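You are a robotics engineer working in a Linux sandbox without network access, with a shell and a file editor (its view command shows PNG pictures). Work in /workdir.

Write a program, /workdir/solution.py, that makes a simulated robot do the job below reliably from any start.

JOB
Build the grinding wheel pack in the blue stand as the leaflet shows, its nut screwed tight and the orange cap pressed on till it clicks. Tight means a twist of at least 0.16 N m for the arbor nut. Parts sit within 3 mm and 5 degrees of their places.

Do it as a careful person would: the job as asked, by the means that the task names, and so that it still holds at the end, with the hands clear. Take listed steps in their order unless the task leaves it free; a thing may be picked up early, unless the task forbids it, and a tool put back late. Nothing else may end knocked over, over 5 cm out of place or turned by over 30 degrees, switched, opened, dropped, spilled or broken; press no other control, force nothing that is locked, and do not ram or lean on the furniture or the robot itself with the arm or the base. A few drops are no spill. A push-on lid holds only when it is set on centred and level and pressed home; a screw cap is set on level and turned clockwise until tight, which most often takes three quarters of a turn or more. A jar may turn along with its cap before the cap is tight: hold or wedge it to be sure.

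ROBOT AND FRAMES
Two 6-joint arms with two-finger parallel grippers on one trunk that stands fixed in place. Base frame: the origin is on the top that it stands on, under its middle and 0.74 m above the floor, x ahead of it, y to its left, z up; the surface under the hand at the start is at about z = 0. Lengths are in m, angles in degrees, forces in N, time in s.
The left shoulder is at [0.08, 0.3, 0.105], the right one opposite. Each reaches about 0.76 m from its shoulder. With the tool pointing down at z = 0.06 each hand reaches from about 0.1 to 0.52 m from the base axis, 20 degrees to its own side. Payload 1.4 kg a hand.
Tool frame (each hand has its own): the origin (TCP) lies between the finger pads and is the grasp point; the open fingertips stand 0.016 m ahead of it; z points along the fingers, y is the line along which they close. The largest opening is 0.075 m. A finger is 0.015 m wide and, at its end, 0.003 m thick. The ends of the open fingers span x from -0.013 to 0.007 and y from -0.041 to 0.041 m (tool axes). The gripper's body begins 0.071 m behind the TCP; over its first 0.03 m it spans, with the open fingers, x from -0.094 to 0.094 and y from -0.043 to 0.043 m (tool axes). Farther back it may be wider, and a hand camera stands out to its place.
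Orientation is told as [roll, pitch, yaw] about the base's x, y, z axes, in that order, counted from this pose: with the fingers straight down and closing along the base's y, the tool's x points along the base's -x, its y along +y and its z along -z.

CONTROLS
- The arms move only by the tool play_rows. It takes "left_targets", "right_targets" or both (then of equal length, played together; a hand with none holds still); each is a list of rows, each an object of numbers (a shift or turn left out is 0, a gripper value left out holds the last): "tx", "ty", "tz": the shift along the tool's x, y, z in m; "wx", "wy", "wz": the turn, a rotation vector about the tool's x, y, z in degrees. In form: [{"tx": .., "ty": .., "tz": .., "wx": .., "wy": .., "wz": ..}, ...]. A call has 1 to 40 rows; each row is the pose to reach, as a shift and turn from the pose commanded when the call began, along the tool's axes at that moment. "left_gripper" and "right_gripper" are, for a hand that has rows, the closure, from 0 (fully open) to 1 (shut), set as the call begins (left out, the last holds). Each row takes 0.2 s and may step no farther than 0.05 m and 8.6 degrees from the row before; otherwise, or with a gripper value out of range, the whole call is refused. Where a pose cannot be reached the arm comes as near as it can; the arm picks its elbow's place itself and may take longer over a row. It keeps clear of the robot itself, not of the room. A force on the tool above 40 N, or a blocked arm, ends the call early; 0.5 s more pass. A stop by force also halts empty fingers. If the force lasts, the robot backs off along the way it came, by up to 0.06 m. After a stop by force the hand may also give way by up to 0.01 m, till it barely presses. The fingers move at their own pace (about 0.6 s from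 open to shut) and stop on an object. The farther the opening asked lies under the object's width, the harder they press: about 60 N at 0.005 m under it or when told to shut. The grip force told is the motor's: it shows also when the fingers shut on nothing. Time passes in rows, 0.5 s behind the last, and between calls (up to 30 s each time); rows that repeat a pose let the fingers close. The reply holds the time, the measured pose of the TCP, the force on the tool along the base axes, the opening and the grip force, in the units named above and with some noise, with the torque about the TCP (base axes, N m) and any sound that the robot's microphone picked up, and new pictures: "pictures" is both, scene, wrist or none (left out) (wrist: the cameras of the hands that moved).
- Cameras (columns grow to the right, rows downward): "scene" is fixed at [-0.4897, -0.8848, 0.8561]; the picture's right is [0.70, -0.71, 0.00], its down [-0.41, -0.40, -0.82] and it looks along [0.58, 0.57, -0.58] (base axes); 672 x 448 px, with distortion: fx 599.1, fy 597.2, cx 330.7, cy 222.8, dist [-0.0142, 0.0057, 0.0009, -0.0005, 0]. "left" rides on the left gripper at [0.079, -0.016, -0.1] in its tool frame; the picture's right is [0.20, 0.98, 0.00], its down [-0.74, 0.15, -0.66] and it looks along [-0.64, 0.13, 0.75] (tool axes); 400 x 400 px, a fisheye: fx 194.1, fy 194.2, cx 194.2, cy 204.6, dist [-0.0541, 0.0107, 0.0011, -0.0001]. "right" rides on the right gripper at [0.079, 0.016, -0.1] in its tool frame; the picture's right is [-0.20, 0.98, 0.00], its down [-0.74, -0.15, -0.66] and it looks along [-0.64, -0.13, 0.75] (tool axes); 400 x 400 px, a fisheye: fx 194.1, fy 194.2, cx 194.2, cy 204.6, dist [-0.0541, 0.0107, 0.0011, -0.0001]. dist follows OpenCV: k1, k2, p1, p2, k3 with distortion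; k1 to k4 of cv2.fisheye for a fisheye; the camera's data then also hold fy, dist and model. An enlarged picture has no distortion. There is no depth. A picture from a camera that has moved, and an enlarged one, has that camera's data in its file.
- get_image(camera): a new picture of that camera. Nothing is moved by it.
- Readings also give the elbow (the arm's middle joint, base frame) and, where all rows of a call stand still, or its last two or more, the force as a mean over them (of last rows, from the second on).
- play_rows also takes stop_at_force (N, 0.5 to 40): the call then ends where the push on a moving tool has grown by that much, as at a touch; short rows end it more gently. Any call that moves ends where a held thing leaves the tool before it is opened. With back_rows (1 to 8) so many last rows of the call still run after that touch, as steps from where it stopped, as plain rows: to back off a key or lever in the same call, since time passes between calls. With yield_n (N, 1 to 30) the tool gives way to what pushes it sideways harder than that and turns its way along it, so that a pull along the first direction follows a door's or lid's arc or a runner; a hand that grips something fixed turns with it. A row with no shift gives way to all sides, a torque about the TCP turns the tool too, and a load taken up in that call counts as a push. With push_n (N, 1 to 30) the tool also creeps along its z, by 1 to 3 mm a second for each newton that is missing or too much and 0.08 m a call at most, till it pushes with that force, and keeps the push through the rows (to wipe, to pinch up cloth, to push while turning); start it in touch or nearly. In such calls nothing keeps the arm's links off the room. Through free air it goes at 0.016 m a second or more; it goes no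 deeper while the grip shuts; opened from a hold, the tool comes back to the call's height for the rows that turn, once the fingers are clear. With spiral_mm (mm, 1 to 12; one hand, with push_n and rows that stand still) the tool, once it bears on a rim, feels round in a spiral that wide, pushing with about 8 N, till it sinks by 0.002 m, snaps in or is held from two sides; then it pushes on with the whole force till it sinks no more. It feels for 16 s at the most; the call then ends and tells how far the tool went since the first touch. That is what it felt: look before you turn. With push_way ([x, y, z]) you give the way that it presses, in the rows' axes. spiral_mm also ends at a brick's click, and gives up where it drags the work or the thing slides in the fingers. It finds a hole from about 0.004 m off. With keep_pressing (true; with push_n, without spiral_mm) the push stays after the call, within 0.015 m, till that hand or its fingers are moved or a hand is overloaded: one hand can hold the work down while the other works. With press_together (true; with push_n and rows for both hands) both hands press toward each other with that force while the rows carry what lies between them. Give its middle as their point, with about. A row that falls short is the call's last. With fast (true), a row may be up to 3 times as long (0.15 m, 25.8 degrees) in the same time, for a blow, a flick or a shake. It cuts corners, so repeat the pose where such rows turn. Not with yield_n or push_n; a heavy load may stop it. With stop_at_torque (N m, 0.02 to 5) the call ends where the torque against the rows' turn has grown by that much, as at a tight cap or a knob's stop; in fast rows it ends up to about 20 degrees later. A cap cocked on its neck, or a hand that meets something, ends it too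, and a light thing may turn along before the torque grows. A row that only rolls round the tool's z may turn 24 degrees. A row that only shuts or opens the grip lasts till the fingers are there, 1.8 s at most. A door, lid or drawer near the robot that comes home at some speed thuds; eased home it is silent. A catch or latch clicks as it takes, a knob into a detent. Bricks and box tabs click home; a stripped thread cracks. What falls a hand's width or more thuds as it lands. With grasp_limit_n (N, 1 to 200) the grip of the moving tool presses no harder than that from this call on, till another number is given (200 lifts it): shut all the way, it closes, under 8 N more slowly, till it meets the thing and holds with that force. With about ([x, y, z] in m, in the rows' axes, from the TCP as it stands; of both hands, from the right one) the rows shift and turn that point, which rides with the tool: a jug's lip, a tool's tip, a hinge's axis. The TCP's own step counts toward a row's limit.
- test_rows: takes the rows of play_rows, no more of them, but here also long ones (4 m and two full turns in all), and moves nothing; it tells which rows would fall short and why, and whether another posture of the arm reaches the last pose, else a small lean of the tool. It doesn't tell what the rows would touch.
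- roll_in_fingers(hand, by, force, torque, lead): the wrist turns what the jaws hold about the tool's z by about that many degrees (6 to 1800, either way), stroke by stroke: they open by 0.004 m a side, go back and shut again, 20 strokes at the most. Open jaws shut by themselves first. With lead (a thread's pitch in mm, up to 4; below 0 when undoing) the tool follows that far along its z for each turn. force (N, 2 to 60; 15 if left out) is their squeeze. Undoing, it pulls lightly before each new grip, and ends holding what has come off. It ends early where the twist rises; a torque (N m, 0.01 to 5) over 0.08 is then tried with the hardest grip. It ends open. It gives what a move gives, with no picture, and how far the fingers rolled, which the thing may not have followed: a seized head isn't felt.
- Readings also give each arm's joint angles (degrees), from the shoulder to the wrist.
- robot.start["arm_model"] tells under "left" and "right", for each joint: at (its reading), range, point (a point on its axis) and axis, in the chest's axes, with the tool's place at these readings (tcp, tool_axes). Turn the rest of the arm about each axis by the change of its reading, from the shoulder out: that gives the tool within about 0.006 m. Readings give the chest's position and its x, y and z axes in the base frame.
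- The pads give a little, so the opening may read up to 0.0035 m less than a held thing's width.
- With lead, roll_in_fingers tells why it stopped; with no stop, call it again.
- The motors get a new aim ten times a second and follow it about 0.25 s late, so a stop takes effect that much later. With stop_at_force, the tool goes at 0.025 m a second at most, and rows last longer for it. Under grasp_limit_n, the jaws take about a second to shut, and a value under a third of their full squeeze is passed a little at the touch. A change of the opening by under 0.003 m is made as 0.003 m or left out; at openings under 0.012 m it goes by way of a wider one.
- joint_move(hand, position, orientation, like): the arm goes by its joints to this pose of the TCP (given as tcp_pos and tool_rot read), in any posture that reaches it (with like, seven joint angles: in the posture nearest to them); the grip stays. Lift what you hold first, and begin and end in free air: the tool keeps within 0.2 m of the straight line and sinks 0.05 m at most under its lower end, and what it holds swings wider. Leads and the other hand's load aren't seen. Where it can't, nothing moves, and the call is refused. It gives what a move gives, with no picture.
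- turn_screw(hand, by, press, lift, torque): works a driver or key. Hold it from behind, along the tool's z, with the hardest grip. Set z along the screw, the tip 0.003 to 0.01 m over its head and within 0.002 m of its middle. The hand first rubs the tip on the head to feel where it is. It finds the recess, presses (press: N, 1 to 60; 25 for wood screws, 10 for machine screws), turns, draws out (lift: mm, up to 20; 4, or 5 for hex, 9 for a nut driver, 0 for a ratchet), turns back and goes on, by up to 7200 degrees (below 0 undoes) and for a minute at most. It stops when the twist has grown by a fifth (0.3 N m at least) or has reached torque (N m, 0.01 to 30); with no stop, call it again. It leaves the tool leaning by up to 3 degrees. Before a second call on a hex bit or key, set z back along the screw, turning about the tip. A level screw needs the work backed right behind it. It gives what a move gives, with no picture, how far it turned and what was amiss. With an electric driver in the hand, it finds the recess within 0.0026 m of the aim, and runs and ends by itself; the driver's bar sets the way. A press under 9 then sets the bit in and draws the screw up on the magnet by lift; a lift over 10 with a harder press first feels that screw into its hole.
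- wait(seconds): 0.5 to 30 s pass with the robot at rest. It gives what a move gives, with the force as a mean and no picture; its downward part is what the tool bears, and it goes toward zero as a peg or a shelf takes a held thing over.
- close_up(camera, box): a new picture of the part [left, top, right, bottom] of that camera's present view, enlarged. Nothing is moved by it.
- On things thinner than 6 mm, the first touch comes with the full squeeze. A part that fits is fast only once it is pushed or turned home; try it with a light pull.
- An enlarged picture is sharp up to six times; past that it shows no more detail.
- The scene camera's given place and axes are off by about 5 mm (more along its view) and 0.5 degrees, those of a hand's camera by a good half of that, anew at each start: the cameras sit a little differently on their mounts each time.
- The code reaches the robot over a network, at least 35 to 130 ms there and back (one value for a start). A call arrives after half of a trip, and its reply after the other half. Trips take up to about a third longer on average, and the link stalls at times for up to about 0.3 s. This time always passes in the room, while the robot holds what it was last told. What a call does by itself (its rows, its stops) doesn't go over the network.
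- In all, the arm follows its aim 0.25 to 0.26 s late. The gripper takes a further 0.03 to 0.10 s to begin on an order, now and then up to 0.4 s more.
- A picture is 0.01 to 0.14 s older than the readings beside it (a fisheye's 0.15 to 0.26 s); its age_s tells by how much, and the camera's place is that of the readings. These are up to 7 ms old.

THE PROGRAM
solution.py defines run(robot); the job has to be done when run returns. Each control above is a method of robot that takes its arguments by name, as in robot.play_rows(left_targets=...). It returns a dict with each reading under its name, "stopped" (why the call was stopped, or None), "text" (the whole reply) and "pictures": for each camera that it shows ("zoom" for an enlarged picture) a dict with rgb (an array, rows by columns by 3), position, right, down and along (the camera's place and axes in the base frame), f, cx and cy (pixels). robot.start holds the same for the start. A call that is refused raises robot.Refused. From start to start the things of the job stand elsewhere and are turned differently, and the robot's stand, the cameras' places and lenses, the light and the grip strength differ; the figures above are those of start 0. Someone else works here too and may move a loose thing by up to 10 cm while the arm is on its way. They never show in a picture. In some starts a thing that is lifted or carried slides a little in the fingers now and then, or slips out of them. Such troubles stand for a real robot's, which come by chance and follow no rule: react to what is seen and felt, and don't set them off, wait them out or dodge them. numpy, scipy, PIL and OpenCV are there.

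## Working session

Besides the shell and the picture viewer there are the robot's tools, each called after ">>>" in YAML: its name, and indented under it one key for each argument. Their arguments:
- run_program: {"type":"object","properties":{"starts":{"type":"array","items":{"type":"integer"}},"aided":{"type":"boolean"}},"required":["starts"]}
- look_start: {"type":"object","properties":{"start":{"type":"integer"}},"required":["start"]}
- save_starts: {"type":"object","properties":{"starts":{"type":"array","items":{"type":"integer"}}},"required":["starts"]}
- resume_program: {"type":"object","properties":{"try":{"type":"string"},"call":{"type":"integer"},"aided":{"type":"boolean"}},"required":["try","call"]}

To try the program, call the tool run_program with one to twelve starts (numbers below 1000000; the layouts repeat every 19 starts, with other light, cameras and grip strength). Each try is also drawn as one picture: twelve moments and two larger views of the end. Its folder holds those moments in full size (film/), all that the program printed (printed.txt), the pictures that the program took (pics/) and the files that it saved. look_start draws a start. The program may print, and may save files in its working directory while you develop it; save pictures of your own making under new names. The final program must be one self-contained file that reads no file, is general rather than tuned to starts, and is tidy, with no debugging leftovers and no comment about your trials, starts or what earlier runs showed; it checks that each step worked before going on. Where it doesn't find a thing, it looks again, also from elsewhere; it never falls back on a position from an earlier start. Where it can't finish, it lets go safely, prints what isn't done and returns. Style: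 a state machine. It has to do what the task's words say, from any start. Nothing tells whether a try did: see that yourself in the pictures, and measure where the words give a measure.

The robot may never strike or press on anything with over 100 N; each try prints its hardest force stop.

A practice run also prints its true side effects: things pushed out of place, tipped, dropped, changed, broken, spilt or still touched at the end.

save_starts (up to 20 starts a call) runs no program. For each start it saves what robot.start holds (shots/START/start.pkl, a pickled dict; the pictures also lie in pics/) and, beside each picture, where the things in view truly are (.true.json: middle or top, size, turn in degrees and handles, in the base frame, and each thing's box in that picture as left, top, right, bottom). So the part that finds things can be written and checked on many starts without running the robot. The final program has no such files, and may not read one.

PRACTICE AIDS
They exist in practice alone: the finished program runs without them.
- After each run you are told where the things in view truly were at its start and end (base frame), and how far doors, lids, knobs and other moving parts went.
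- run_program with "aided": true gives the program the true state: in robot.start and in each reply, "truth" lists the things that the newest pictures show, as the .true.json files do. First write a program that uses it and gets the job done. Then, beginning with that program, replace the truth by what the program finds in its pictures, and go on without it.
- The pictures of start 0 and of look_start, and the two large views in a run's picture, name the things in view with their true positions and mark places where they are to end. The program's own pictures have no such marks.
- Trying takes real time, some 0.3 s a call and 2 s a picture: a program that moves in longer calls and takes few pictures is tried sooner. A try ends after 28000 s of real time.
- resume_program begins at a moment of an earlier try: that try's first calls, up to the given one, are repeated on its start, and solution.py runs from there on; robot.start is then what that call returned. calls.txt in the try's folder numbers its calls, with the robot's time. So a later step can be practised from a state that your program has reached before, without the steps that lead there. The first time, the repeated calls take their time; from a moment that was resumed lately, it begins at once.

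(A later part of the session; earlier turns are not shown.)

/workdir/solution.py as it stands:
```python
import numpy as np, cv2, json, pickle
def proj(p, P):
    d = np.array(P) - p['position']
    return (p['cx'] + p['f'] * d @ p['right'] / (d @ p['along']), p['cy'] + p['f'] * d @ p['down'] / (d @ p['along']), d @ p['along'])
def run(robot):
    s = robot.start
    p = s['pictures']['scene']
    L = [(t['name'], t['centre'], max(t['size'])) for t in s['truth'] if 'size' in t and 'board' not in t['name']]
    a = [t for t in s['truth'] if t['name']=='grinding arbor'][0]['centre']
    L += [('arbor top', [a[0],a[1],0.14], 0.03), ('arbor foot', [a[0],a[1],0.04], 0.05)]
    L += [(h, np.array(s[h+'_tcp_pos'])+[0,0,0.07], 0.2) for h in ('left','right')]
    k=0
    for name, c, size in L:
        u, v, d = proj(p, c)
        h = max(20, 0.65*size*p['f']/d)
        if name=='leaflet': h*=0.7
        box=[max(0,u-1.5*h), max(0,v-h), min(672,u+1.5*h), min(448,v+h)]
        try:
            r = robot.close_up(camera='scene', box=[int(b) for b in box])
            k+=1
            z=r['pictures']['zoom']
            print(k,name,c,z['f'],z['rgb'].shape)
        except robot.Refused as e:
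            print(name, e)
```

View /tmp/a.png

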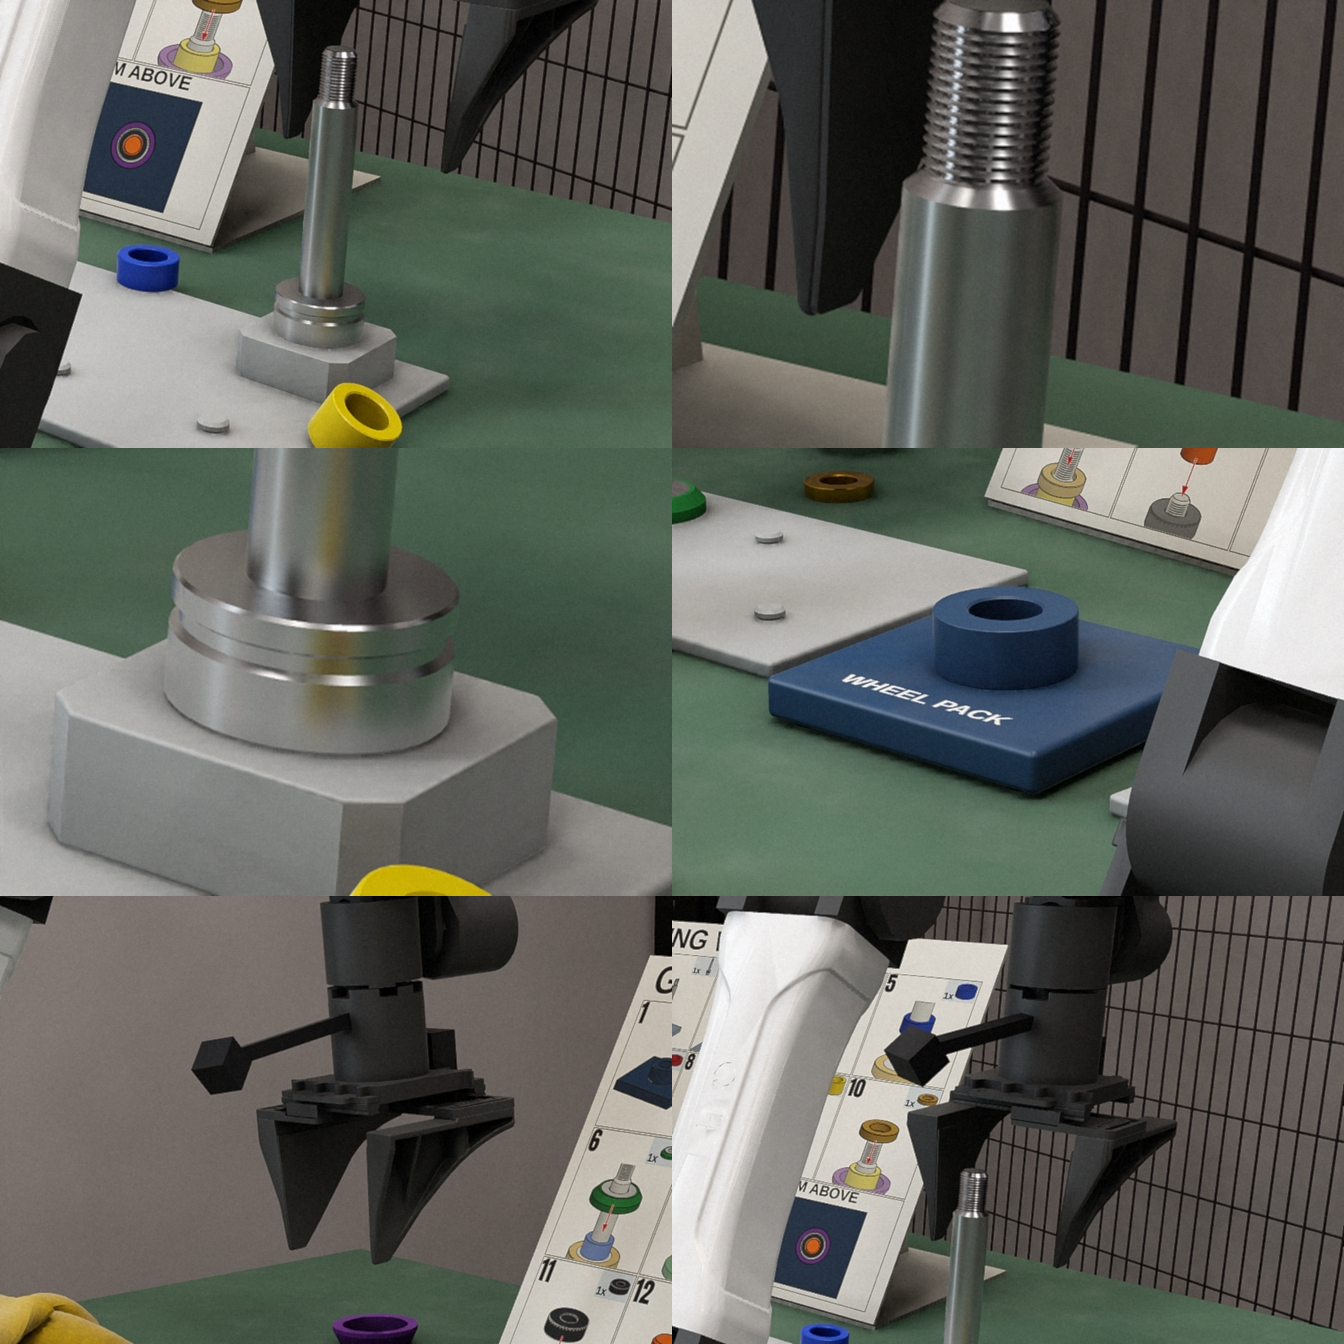

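View /tmp/b.png

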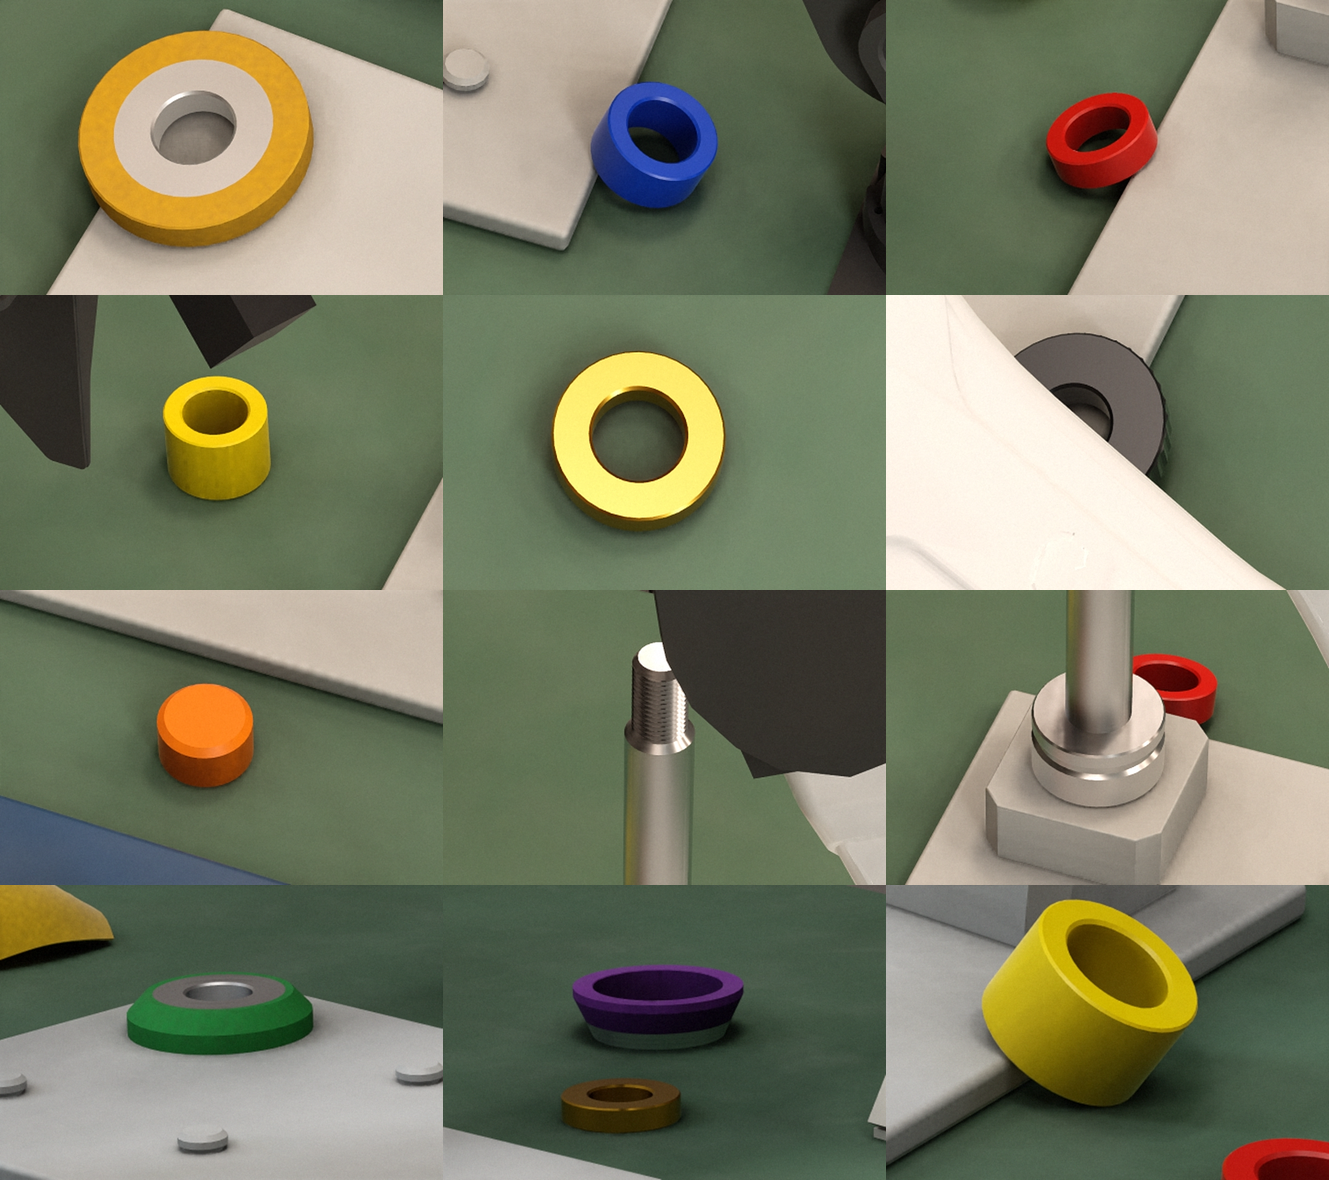

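```bash
mkdir -p /workdir/dev && cd /workdir/dev && cat > kin0.py <<'EOF'
import pickle, numpy as np
from scipy.spatial.transform import Rotation as R
from scipy.optimize import least_squares
np.set_printoptions(precision=4,suppress=True,linewidth=200)
def frames(m,q):
    T=np.eye(4); out=[]
    for i in range(7):
        a=np.array(m['axis'][i]); p=np.array(m['point'][i])
        if np.linalg.norm(a)==0: continue
        a=a/np.linalg.norm(a)
        out.append((T[:3,:3]@p+T[:3,3]+[0,0,.105],T[:3,:3]@a))
        Rm=R.from_rotvec(a*np.radians(q[i]-m['at'][i])).as_matrix()
        S=np.eye(4); S[:3,:3]=Rm; S[:3,3]=p-Rm@p
        T=T@S
    E=np.eye(4); E[:3,:3]=np.array(m['tool_axes']).T; E[:3,3]=m['tcp']
    E=T@E; E[2,3]+=.105
    return out,E
if __name__=='__main__':
  for s in (0,5,11):
    d=pickle.load(open(f'../shots/{s}/start.pkl','rb'))
    for h in ('left','right'):
        m=d['arm_model'][h]
        o,E=frames(m,[0,0,0,90,90,90,0])
        print(s,h); 
        for p,a in o: print(p,a)
        print(E)
        Rm=R.from_euler('xyz',d[h+'_tool_rot'],degrees=True).as_matrix()@np.diag([-1,1,-1])
        print(np.abs(Rm-np.array(m['tool_axes']).T).max())
EOF
python3 kin0.py | head -60
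```

```text
0 left
[0.06   0.3    0.0641] [ 0.  0. -1.]
[0.08  0.3   0.105] [-0.0001  1.      0.    ]
[0.08  0.3   0.369] [-0.0001  1.     -0.    ]
[0.325 0.3   0.429] [-0.0001  1.      0.    ]
[0.3645 0.3    0.3551] [1.     0.     0.0001]
[0.325  0.3    0.3197] [-0.0001 -0.      1.    ]
[[-1.     -0.0001  0.0001  0.281 ]
 [-0.0001  1.      0.      0.3   ]
 [-0.0001  0.0001 -1.      0.1887]
 [ 0.      0.      0.      1.    ]]
0.000851981134449474
0 right
[ 0.06   -0.3     0.0641] [0. 0. 1.]
[ 0.08  -0.3    0.105] [0. 1. 0.]
[ 0.08  -0.3    0.369] [ 0.  1. -0.]
[ 0.325  -0.2999  0.429 ] [0. 1. 0.]
[ 0.3645 -0.3     0.355 ] [-1.      0.      0.0001]
[ 0.325  -0.3     0.3197] [-0.0001  0.     -1.    ]
[[-1.     -0.     -0.0001  0.281 ]
 [-0.      1.      0.     -0.3   ]
 [ 0.0001 -0.     -1.      0.1887]
 [ 0.      0.      0.      1.    ]]
0.0007992882932353895
5 left
[0.06   0.3    0.0641] [ 0.  0. -1.]
[0.08  0.3   0.105] [0. 1. 0.]
[0.08   0.3    0.3691] [ 0.  1. -0.]
[0.325 0.3   0.429] [0. 1. 0.]
[0.3645 0.3    0.355 ] [ 1.     -0.     -0.0001]
[0.325  0.3    0.3197] [ 0.0001 -0.      1.    ]
[[-1.     -0.     -0.0001  0.281 ]
 [-0.      1.      0.      0.3   ]
 [ 0.0001 -0.     -1.      0.1887]
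 [ 0.      0.      0.      1.    ]]
0.0008340259703570434
5 right
[ 0.06   -0.3     0.0641] [0. 0. 1.]
[ 0.08  -0.3    0.105] [0.0001 1.     0.    ]
[ 0.0799 -0.3     0.369 ] [0.0001 1.     0.    ]
[ 0.325 -0.3    0.429] [0.0001 1.     0.    ]
[ 0.3645 -0.3     0.3551] [-1.      0.0001 -0.0001]
[ 0.325  -0.3001  0.3198] [ 0.0001 -0.     -1.    ]
[[-1.      0.0001  0.0001  0.281 ]
 [ 0.0001  1.     -0.     -0.3   ]
 [-0.0001 -0.0001 -1.      0.1887]
 [ 0.      0.      0.      1.    ]]
0.0005734645016260646
11 left
[0.06   0.3    0.0641] [ 0.  0. -1.]
[0.08  0.3   0.105] [-0.0001  1.      0.    ]
[0.08  0.3   0.369] [-0.0001  1.      0.    ]
[0.3249 0.3    0.429 ] [-0.0001  1.      0.    ]
[0.3645 0.3    0.355 ] [ 1.      0.0001 -0.0001]
[0.325  0.3001 0.3197] [ 0.0001 -0.      1.    ]
[[-1.     -0.0001 -0.0001  0.2809]
 [-0.0001  1.      0.      0.3   ]
 [ 0.0001 -0.0001 -1.      0.1887]
 [ 0.      0.      0.      1.    ]]
0.0007587284028129603
```

```bash
cd /workdir/dev && cat > kin.py <<'EOF'
import numpy as np
import cv2
from scipy.spatial.transform import Rotation

UP = np.array([0.0, 0.0, 1.0])
TOOL_DOWN = np.diag([-1.0, 1.0, -1.0])


def unit(v):
    return v / np.linalg.norm(v, axis=-1, keepdims=True)


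def rot(vector):
    return cv2.Rodrigues(np.asarray(vector, float))[0]


def rotvec(matrix):
    return cv2.Rodrigues(np.ascontiguousarray(matrix))[0].ravel()


def pose(rotation=np.eye(3), position=(0.0, 0.0, 0.0)):
    matrix = np.eye(4)
    matrix[:3, :3], matrix[:3, 3] = rotation, position
    return matrix


def inverse(matrix):
    return pose(matrix[:3, :3].T, -matrix[:3, :3].T @ matrix[:3, 3])


def apply(matrix, points):
    return np.asarray(points) @ matrix[:3, :3].T + matrix[:3, 3]


def tool_axes(heading, lean):
    """Fingers down, leaning by `lean` toward `heading`, closing level and across it (radians)."""
    return rot(UP * heading) @ rot([0.0, -lean, 0.0]) @ TOOL_DOWN


JOINT_POINTS = np.array([[0, 0, .0641], [.02, 0, .105], [.02, 0, .369], [.265, 0, .429], [.265, 0, .355], [.265, 0, .355]])
JOINT_AXES = np.array([[0, 0, 1], [0, 1, 0], [0, 1, 0], [0, 1, 0], [-1, 0, 0], [0, 0, -1]], float)
JOINT_ZERO = np.radians([0, 0, 90, 90, 90, 0])
JOINT_LOW = np.radians([-148, -88, 2, -88, 2, -118]) - JOINT_ZERO
JOINT_HIGH = np.radians([148, 118, 175, 88, 178, 118]) - JOINT_ZERO
TOOL_AT_ZERO = pose(TOOL_DOWN, [.221, 0, .1887])
BASES = {'left': np.array([.06, .3, 0]), 'right': np.array([.06, -.3, 0])}
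SIGNS = {'left': np.array([-1, 1, 1, 1, -1, -1]), 'right': np.ones(6)}


def to_q(side, reading):
    return (np.radians(np.delete(reading, 2)) - JOINT_ZERO) * SIGNS[side]


def from_q(side, q):
    return [float(v) for v in np.insert(np.degrees(q * SIGNS[side] + JOINT_ZERO), 2, 0.0)]


def chain(side, q):
    frame, frames = pose(position=BASES[side]), []
    for point, axis, angle in zip(JOINT_POINTS, JOINT_AXES, q):
        turn = rot(axis * angle)
        frame = frame @ pose(turn, point - turn @ point)
        frames.append(frame)
    return frames


def fk(side, q):
    return chain(side, q)[-1] @ TOOL_AT_ZERO


def ik(side, tool):
    wrist = apply(tool, [-.044, 0, -.1663]) - BASES[side]
    q1 = np.arctan2(wrist[1], wrist[0])
    axes = rot(UP * -q1) @ tool[:3, :3]
    z = axes[:, 2]
    pitch = np.arctan2(-z[0], -z[2])
    q5 = -np.arcsin(np.clip(z[1], -1, 1))
    rest = rot([q5, 0, 0]) @ rot([0, -pitch, 0]) @ axes @ TOOL_DOWN
    q6 = -np.arctan2(rest[1, 0], rest[0, 0])
    ahead = np.hypot(wrist[0], wrist[1]) + .074 * np.sin(pitch) - .02
    above = wrist[2] + .074 * np.cos(pitch) - .105
    upper, fore, span = .264, np.hypot(.245, .06), np.hypot(ahead, above)
    if span >= upper + fore or span < .02:
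        return None
    q2 = np.arctan2(ahead, above) - np.arccos((upper ** 2 + span ** 2 - fore ** 2) / (2 * upper * span))
    q3 = np.arccos((span ** 2 - upper ** 2 - fore ** 2) / (2 * upper * fore)) - np.arctan2(.245, .06)
    return np.array([q1, q2, q3, pitch - q2 - q3, q5, q6])


def margin(q):
    return -1.0 if q is None else float(np.min(np.minimum(q - JOINT_LOW, JOINT_HIGH - q)))


def read_pose(reply, side):
    return pose(Rotation.from_euler('xyz', reply[side + '_tool_rot'], degrees=True).as_matrix() @ TOOL_DOWN, reply[side + '_tcp_pos'])


def euler(tool):
    return [float(v) for v in Rotation.from_matrix(tool[:3, :3] @ TOOL_DOWN).as_euler('xyz', degrees=True)]
EOF
python3 -c "
from kin import *
import kin0, pickle
np.set_printoptions(precision=3,suppress=True,linewidth=200)
d=pickle.load(open('../shots/0/start.pkl','rb'))
rng=np.random.default_rng(0)
for h in ('left','right'):
  for k in range(3):
    rd=np.array(d[h+'_joint angles'])+rng.uniform(-30,30,7)
    E=kin0.frames(d['arm_model'][h],rd)[1]
    q=to_q(h,rd)
    print(np.abs(fk(h,q)-E).max(), np.abs(ik(h,fk(h,q))-q).max())
print('max z by r and lean (margin 2deg)')
for r in np.arange(0.08,0.66,0.04):
    row=[]
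    for lean in (-10,0,5,10,15,20,30,40,50,60):
        zs=[z for z in np.arange(0.0,0.5,0.005) if margin(ik('right',pose(tool_axes(0,np.radians(lean)),[.06+r,-.3,z])))>np.radians(2)]
        row.append('%d:%.2f-%.3f'%(lean,min(zs),max(zs)) if zs else '%d:   -      '%lean)
    print('%.2f'%r,' '.join(row))
"

```

```text
0.00016415436554301222 1.5543122344752192e-15
0.0001302520746634256 3.885780586188048e-16
0.00012200652716043425 2.220446049250313e-16
0.00011687007317659481 3.3306690738754696e-16
0.00012614515063325005 1.2212453270876722e-15
0.00011232000195376957 3.885780586188048e-16
max z by r and lean (margin 2deg)
0.08 -10:0.00-0.115 0:0.00-0.125 5:0.00-0.135 10:0.00-0.140 15:0.00-0.150 20:0.00-0.160 30:0.00-0.185 40:0.07-0.225 50:   -       60:   -      
0.12 -10:0.00-0.130 0:0.00-0.145 5:0.00-0.160 10:0.00-0.170 15:0.00-0.185 20:0.00-0.195 30:0.00-0.230 40:0.00-0.270 50:0.08-0.325 60:   -      
0.16 -10:0.00-0.135 0:0.00-0.160 5:0.00-0.175 10:0.00-0.190 15:0.00-0.205 20:0.00-0.220 30:0.00-0.260 40:0.00-0.305 50:0.01-0.355 60:0.10-0.410
0.20 -10:0.00-0.135 0:0.00-0.170 5:0.00-0.185 10:0.00-0.200 15:0.00-0.220 20:0.00-0.240 30:0.00-0.280 40:0.00-0.325 50:0.01-0.375 60:0.04-0.430
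0.24 -10:0.00-0.130 0:0.00-0.170 5:0.00-0.190 10:0.00-0.205 15:0.00-0.225 20:0.00-0.250 30:0.00-0.290 40:0.00-0.340 50:0.00-0.390 60:0.04-0.440
0.28 -10:0.00-0.120 0:0.00-0.165 5:0.00-0.185 10:0.00-0.205 15:0.00-0.230 20:0.00-0.250 30:0.00-0.295 40:0.00-0.345 50:0.00-0.395 60:0.01-0.445
0.32 -10:0.00-0.100 0:0.00-0.150 5:0.00-0.175 10:0.00-0.200 15:0.00-0.225 20:0.00-0.250 30:0.00-0.295 40:0.00-0.345 50:0.00-0.395 60:0.00-0.445
0.36 -10:0.00-0.070 0:0.00-0.130 5:0.00-0.160 10:0.00-0.185 15:0.00-0.210 20:0.00-0.240 30:0.00-0.290 40:0.00-0.340 50:0.00-0.390 60:0.00-0.435
0.40 -10:0.00-0.030 0:0.00-0.100 5:0.00-0.135 10:0.00-0.165 15:0.00-0.195 20:0.00-0.220 30:0.00-0.275 40:0.00-0.330 50:0.00-0.380 60:0.00-0.425
0.44 -10:   -       0:0.00-0.060 5:0.00-0.095 10:0.00-0.135 15:0.00-0.165 20:0.00-0.195 30:0.00-0.255 40:0.00-0.310 50:0.00-0.360 60:0.00-0.405
0.48 -10:   -       0:   -       5:0.00-0.035 10:0.00-0.085 15:0.00-0.125 20:0.00-0.160 30:0.00-0.225 40:0.00-0.280 50:0.00-0.330 60:0.00-0.380
0.52 -10:   -       0:   -       5:   -       10:   -       15:0.00-0.050 20:0.00-0.100 30:0.00-0.175 40:0.00-0.240 50:0.00-0.300 60:0.00-0.355
0.56 -10:   -       0:   -       5:   -       10:   -       15:   -       20:   -       30:0.00-0.110 40:0.00-0.190 50:0.00-0.260 60:0.00-0.320
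0.60 -10:   -       0:   -       5:   -       10:   -       15:   -       20:   -       30:0.00-0.010 40:0.00-0.125 50:0.00-0.210 60:0.00-0.280
0.64 -10:   -       0:   -       5:   -       10:   -       15:   -       20:   -       30:   -       40:0.00-0.020 50:0.00-0.140 60:0.00-0.225
```

```bash
cd /workdir/dev && cat > exp1.py <<'EOF'
import pickle, time
np.set_printoptions(precision=2, suppress=True, linewidth=200)
def rows_for(cmd, poses):
    out=[]
    for P in poses:
        D=inverse(cmd)@P
        w=np.degrees(rotvec(D[:3,:3]))
        out.append(dict(zip(('tx','ty','tz','wx','wy','wz'),[float(v) for v in (*D[:3,3],*w)])))
    return out
def line(A,B,step=.02,ang=6):
    w=rotvec(A[:3,:3].T@B[:3,:3]); d=B[:3,3]-A[:3,3]
    n=max(1,int(np.ceil(max(np.linalg.norm(d)/step,np.degrees(np.linalg.norm(w))/ang))))
    return [pose(A[:3,:3]@rot(w*k/n),A[:3,3]+d*k/n) for k in range(1,n+1)]
def run(robot):
    log=[]
    side='right'
    def show(tag,r,cmd):
        P=read_pose(r,side); q=to_q(side,r[side+'_joint angles'])
        print(tag,r['time_s'],'dp',(P[:3,3]-cmd[:3,3])*1000,'dq',np.degrees(ik(side,P)-ik(side,cmd)),'dq2',np.degrees(q-ik(side,cmd)),r[side+'_ft_force'],r[side+'_wrist_torque'],r['stopped'])
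    cmd=read_pose(robot.start,side)
    B=pose(tool_axes(0,np.radians(20)),cmd[:3,3]+[0.02,0,.09])
    r=robot.play_rows(right_targets=rows_for(cmd,line(cmd,B)))
    print(r['text']); print(r.keys())
    show('lift',r,B)
    cmd=pose(tool_axes(np.radians(50),np.radians(35)),[.28,-.03,.2])
    r=robot.joint_move(hand=side,position=list(cmd[:3,3]),orientation=euler(cmd),like=from_q(side,ik(side,cmd)))
    print(r['text'])
    show('jm',r,cmd)
    for k in range(3):
        r=robot.wait(seconds=1); show('wait',r,cmd)
    print(r['text'])
    def go(B,tag,**kw):
        nonlocal cmd
        r=robot.play_rows(right_targets=rows_for(cmd,line(cmd,B)),**kw); cmd=B; show(tag,r,cmd); return r
    for ax in range(3):
        for s in [1]*6+[-1]*12+[1]*6:
            B=cmd.copy(); B[ax,3]+=s*.002
            go(B,'step%d %+d'%(ax,s))
    for ax in range(3):
        for s in [1,-1,-1,1]:
            B=cmd.copy(); B[ax,3]+=s*.04
            go(B,'big%d %+d'%(ax,s))
    for ax in range(3):
        for s in [1,-1,-1,1]:
            B=cmd.copy(); B[:3,:3]=B[:3,:3]@rot(np.eye(3)[ax]*s*.17)
            go(B,'rot%d %+d'%(ax,s))
    r=go(cmd,'pic',pictures='both')
    print(r['text'])
    for box in ([100,0,300,200],[160,160,226,226],[0,100,200,300],[0,0,400,400],[100,100,300,200]):
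        r=robot.close_up(camera='right',box=box)
        print({a:(b.shape if a=='rgb' else b) for a,b in r['pictures']['zoom'].items()})
    print(r['text'], r.keys())
    r=robot.get_image(camera='right')
    print({a:(b.shape if a=='rgb' else b) for a,b in r['pictures']['right'].items()}, r.keys())
    r=robot.test_rows(right_targets=[{'tz':-0.3}]); print(r)
EOF
cat kin.py exp1.py > ../solution.py
```

```text
(no output)
```

>>> run_program:
  starts: [1]
  aided: true

```text
start 1: the program ran to its end; ended at 91 s after 109 calls; force stops 0; side effects: none; picture: runs/004_start1/film.png
truly, at the start (base frame, m): arbor stand middle [0.31, 0.021, 0.023], turned -92.0 degrees; grinding arbor middle [0.363, -0.295, 0.087], turned -90.0 degrees; red spacer middle [0.262, -0.328, 0.013], turned 22.0 degrees; gold flat wheel middle [0.339, 0.155, 0.013], turned -30.0 degrees; blue spacer middle [0.098, -0.132, 0.008], turned 111.0 degrees; green bevel wheel middle [0.372, 0.346, 0.014], turned -91.0 degrees; red spacer middle [0.459, -0.251, 0.005], turned -8.0 degrees; purple cup wheel middle [0.182, 0.302, 0.009], turned 165.0 degrees; yellow spacer middle [0.2, -0.123, 0.011], turned -24.0 degrees; brass washer middle [0.432, 0.134, 0.008], turned 0.0 degrees; arbor nut middle [0.512, 0.312, 0.006], turned -141.0 degrees; thread cap middle [0.164, -0.011, 0.008], turned 136.0 degrees; wheel board middle [0.328, 0.262, 0.007], turned -91.0 degrees; spacer board middle [0.32, -0.21, 0.015], turned -90.0 degrees; duster middle [0.286, 0.542, 0.023], its own corners [[0.331, 0.58, 0.001], [0.387, 0.484, 0.002], [0.283, 0.556, 0.058], [0.262, 0.645, 0.001]], 23% lying open; leaflet middle [0.566, 0.049, 0.133], turned -91.0 degrees
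truly, at the end (base frame, m): arbor stand middle [0.31, 0.021, 0.023], turned -92.0 degrees; grinding arbor middle [0.363, -0.295, 0.087], turned -90.0 degrees; red spacer middle [0.262, -0.328, 0.013], turned 22.0 degrees; gold flat wheel middle [0.339, 0.155, 0.013], turned -30.0 degrees; green bevel wheel middle [0.372, 0.346, 0.014], turned -91.0 degrees; red spacer middle [0.459, -0.251, 0.005], turned -8.0 degrees; purple cup wheel middle [0.182, 0.302, 0.009], turned 165.0 degrees; brass washer middle [0.432, 0.134, 0.008], turned 0.0 degrees; arbor nut middle [0.512, 0.312, 0.006], turned -141.0 degrees; thread cap middle [0.164, -0.011, 0.008], turned 136.0 degrees; wheel board middle [0.328, 0.262, 0.007], turned -91.0 degrees; spacer board middle [0.32, -0.21, 0.015], turned -90.0 degrees; duster middle [0.286, 0.542, 0.023], its own corners [[0.331, 0.58, 0.001], [0.387, 0.484, 0.002], [0.283, 0.556, 0.058], [0.262, 0.645, 0.001]], 23% lying open; leaflet middle [0.566, 0.049, 0.133], turned -91.0 degrees
 tool turned by [23.0, -19.0, 0.0] degrees about the base axes)', 'right hand would fall short': 'row 1 (row 1: joint 4 at its end (1 is at the shoulder); short by 0.142 m and 0.0 degrees; no clear posture reaches the last pose from here; it does with the tool turned by [23.0, -19.0, 0.0] degrees about the base axes)', 'truth': [{'name': 'arbor stand', 'centre': [0.31, 0.021, 0.023], 'size': [0.14, 0.14, 0.045], 'yaw': -92.0, 'tilt': 0, 'foot_top_z': [0.0, 0.045]}, {'name': 'grinding arbor', 'centre': [0.363, -0.295, 0.087], 'size': [0.04, 0.04, 0.156], 'yaw': -90.0, 'tilt': 0, 'foot_top_z': [0.009, 0.165]}, {'name': 'red spacer', 'centre': [0.262, -0.328, 0.013], 'size': [0.032, 0.032, 0.01], 'yaw': 22.0, 'tilt': 0, 'foot_top_z': [0.008, 0.018]}, {'name':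 'gold flat wheel', 'centre': [0.339, 0.155, 0.013], 'size': [0.058, 0.058, 0.01], 'yaw': -30.0, 'tilt': 0, 'foot_top_z': [0.008, 0.018]}, {'name': 'green bevel wheel', 'centre': [0.372, 0.346, 0.014], 'size': [0.056, 0.056, 0.012], 'yaw': -91.0, 'tilt': 0, 'foot_top_z': [0.008, 0.02]}, {'name': 'red spacer', 'centre': [0.459, -0.251, 0.005], 'size': [0.032, 0.032, 0.01], 'yaw': -8.0, 'tilt': 0, 'foot_top_z': [0.0, 0.01]}, {'name': 'purple cup wheel', 'centre': [0.182, 0.302, 0.009], 'size': [0.058, 0.058, 0.017], 'yaw': 165.0, 'tilt': 0, 'foot_top_z': [0.0, 0.017]}, {'name': 'brass washer', 'centre': [0.432, 0.134, 0.008], 'size': [0.038, 0.038, 0.008], 'yaw': 0.0, 'tilt': 13, 'foot_top_z': [0.0, 0.016]}, {'name': 'arbor nut', 'centre': [0.512, 0.312, 0.006], 'size': [0.04, 0.04, 0.012], 'yaw': -141.0, 'tilt': 0, 'foot_top_z': [0.0, 0.012]}, {'name': 'thread cap', 'centre': [0.164, -0.011, 0.008], 'size': [0.026, 0.026, 0.015], 'yaw': 136.0, 'tilt': 0, 'foot_top_z': [0.0, 0.015]}, {'name': 'wheel board', 'centre': [0.328, 0.262, 0.007], 'size': [0.26, 0.175, 0.013], 'yaw': -91.0, 'tilt': 0, 'foot_top_z': [0.0, 0.013]}, {'name': 'spacer board', 'centre': [0.32, -0.21, 0.015], 'size': [0.26, 0.175, 0.029], 'yaw': -90.0, 'tilt': 0, 'foot_top_z': [0.0, 0.029]}, {'name': 'duster', 'centre': [0.286, 0.542, 0.023], 'corners': [[0.387, 0.484, 0.002], [0.342, 0.613, 0.015], [0.211, 0.609, 0.017], [0.238, 0.446, 0.024]], 'top_z': 0.062, 'own_corners': [[0.331, 0.58, 0.001], [0.387, 0.484, 0.002], [0.283, 0.556, 0.058], [0.262, 0.645, 0.001]], 'lies_open': 0.23}, {'name': 'leaflet', 'centre': [0.566, 0.049, 0.133], 'size': [0.42, 0.193, 0.265], 'yaw': -91.0, 'tilt': 0, 'foot_top_z': [0.0, 0.265]}], 'pictures': {}}
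```

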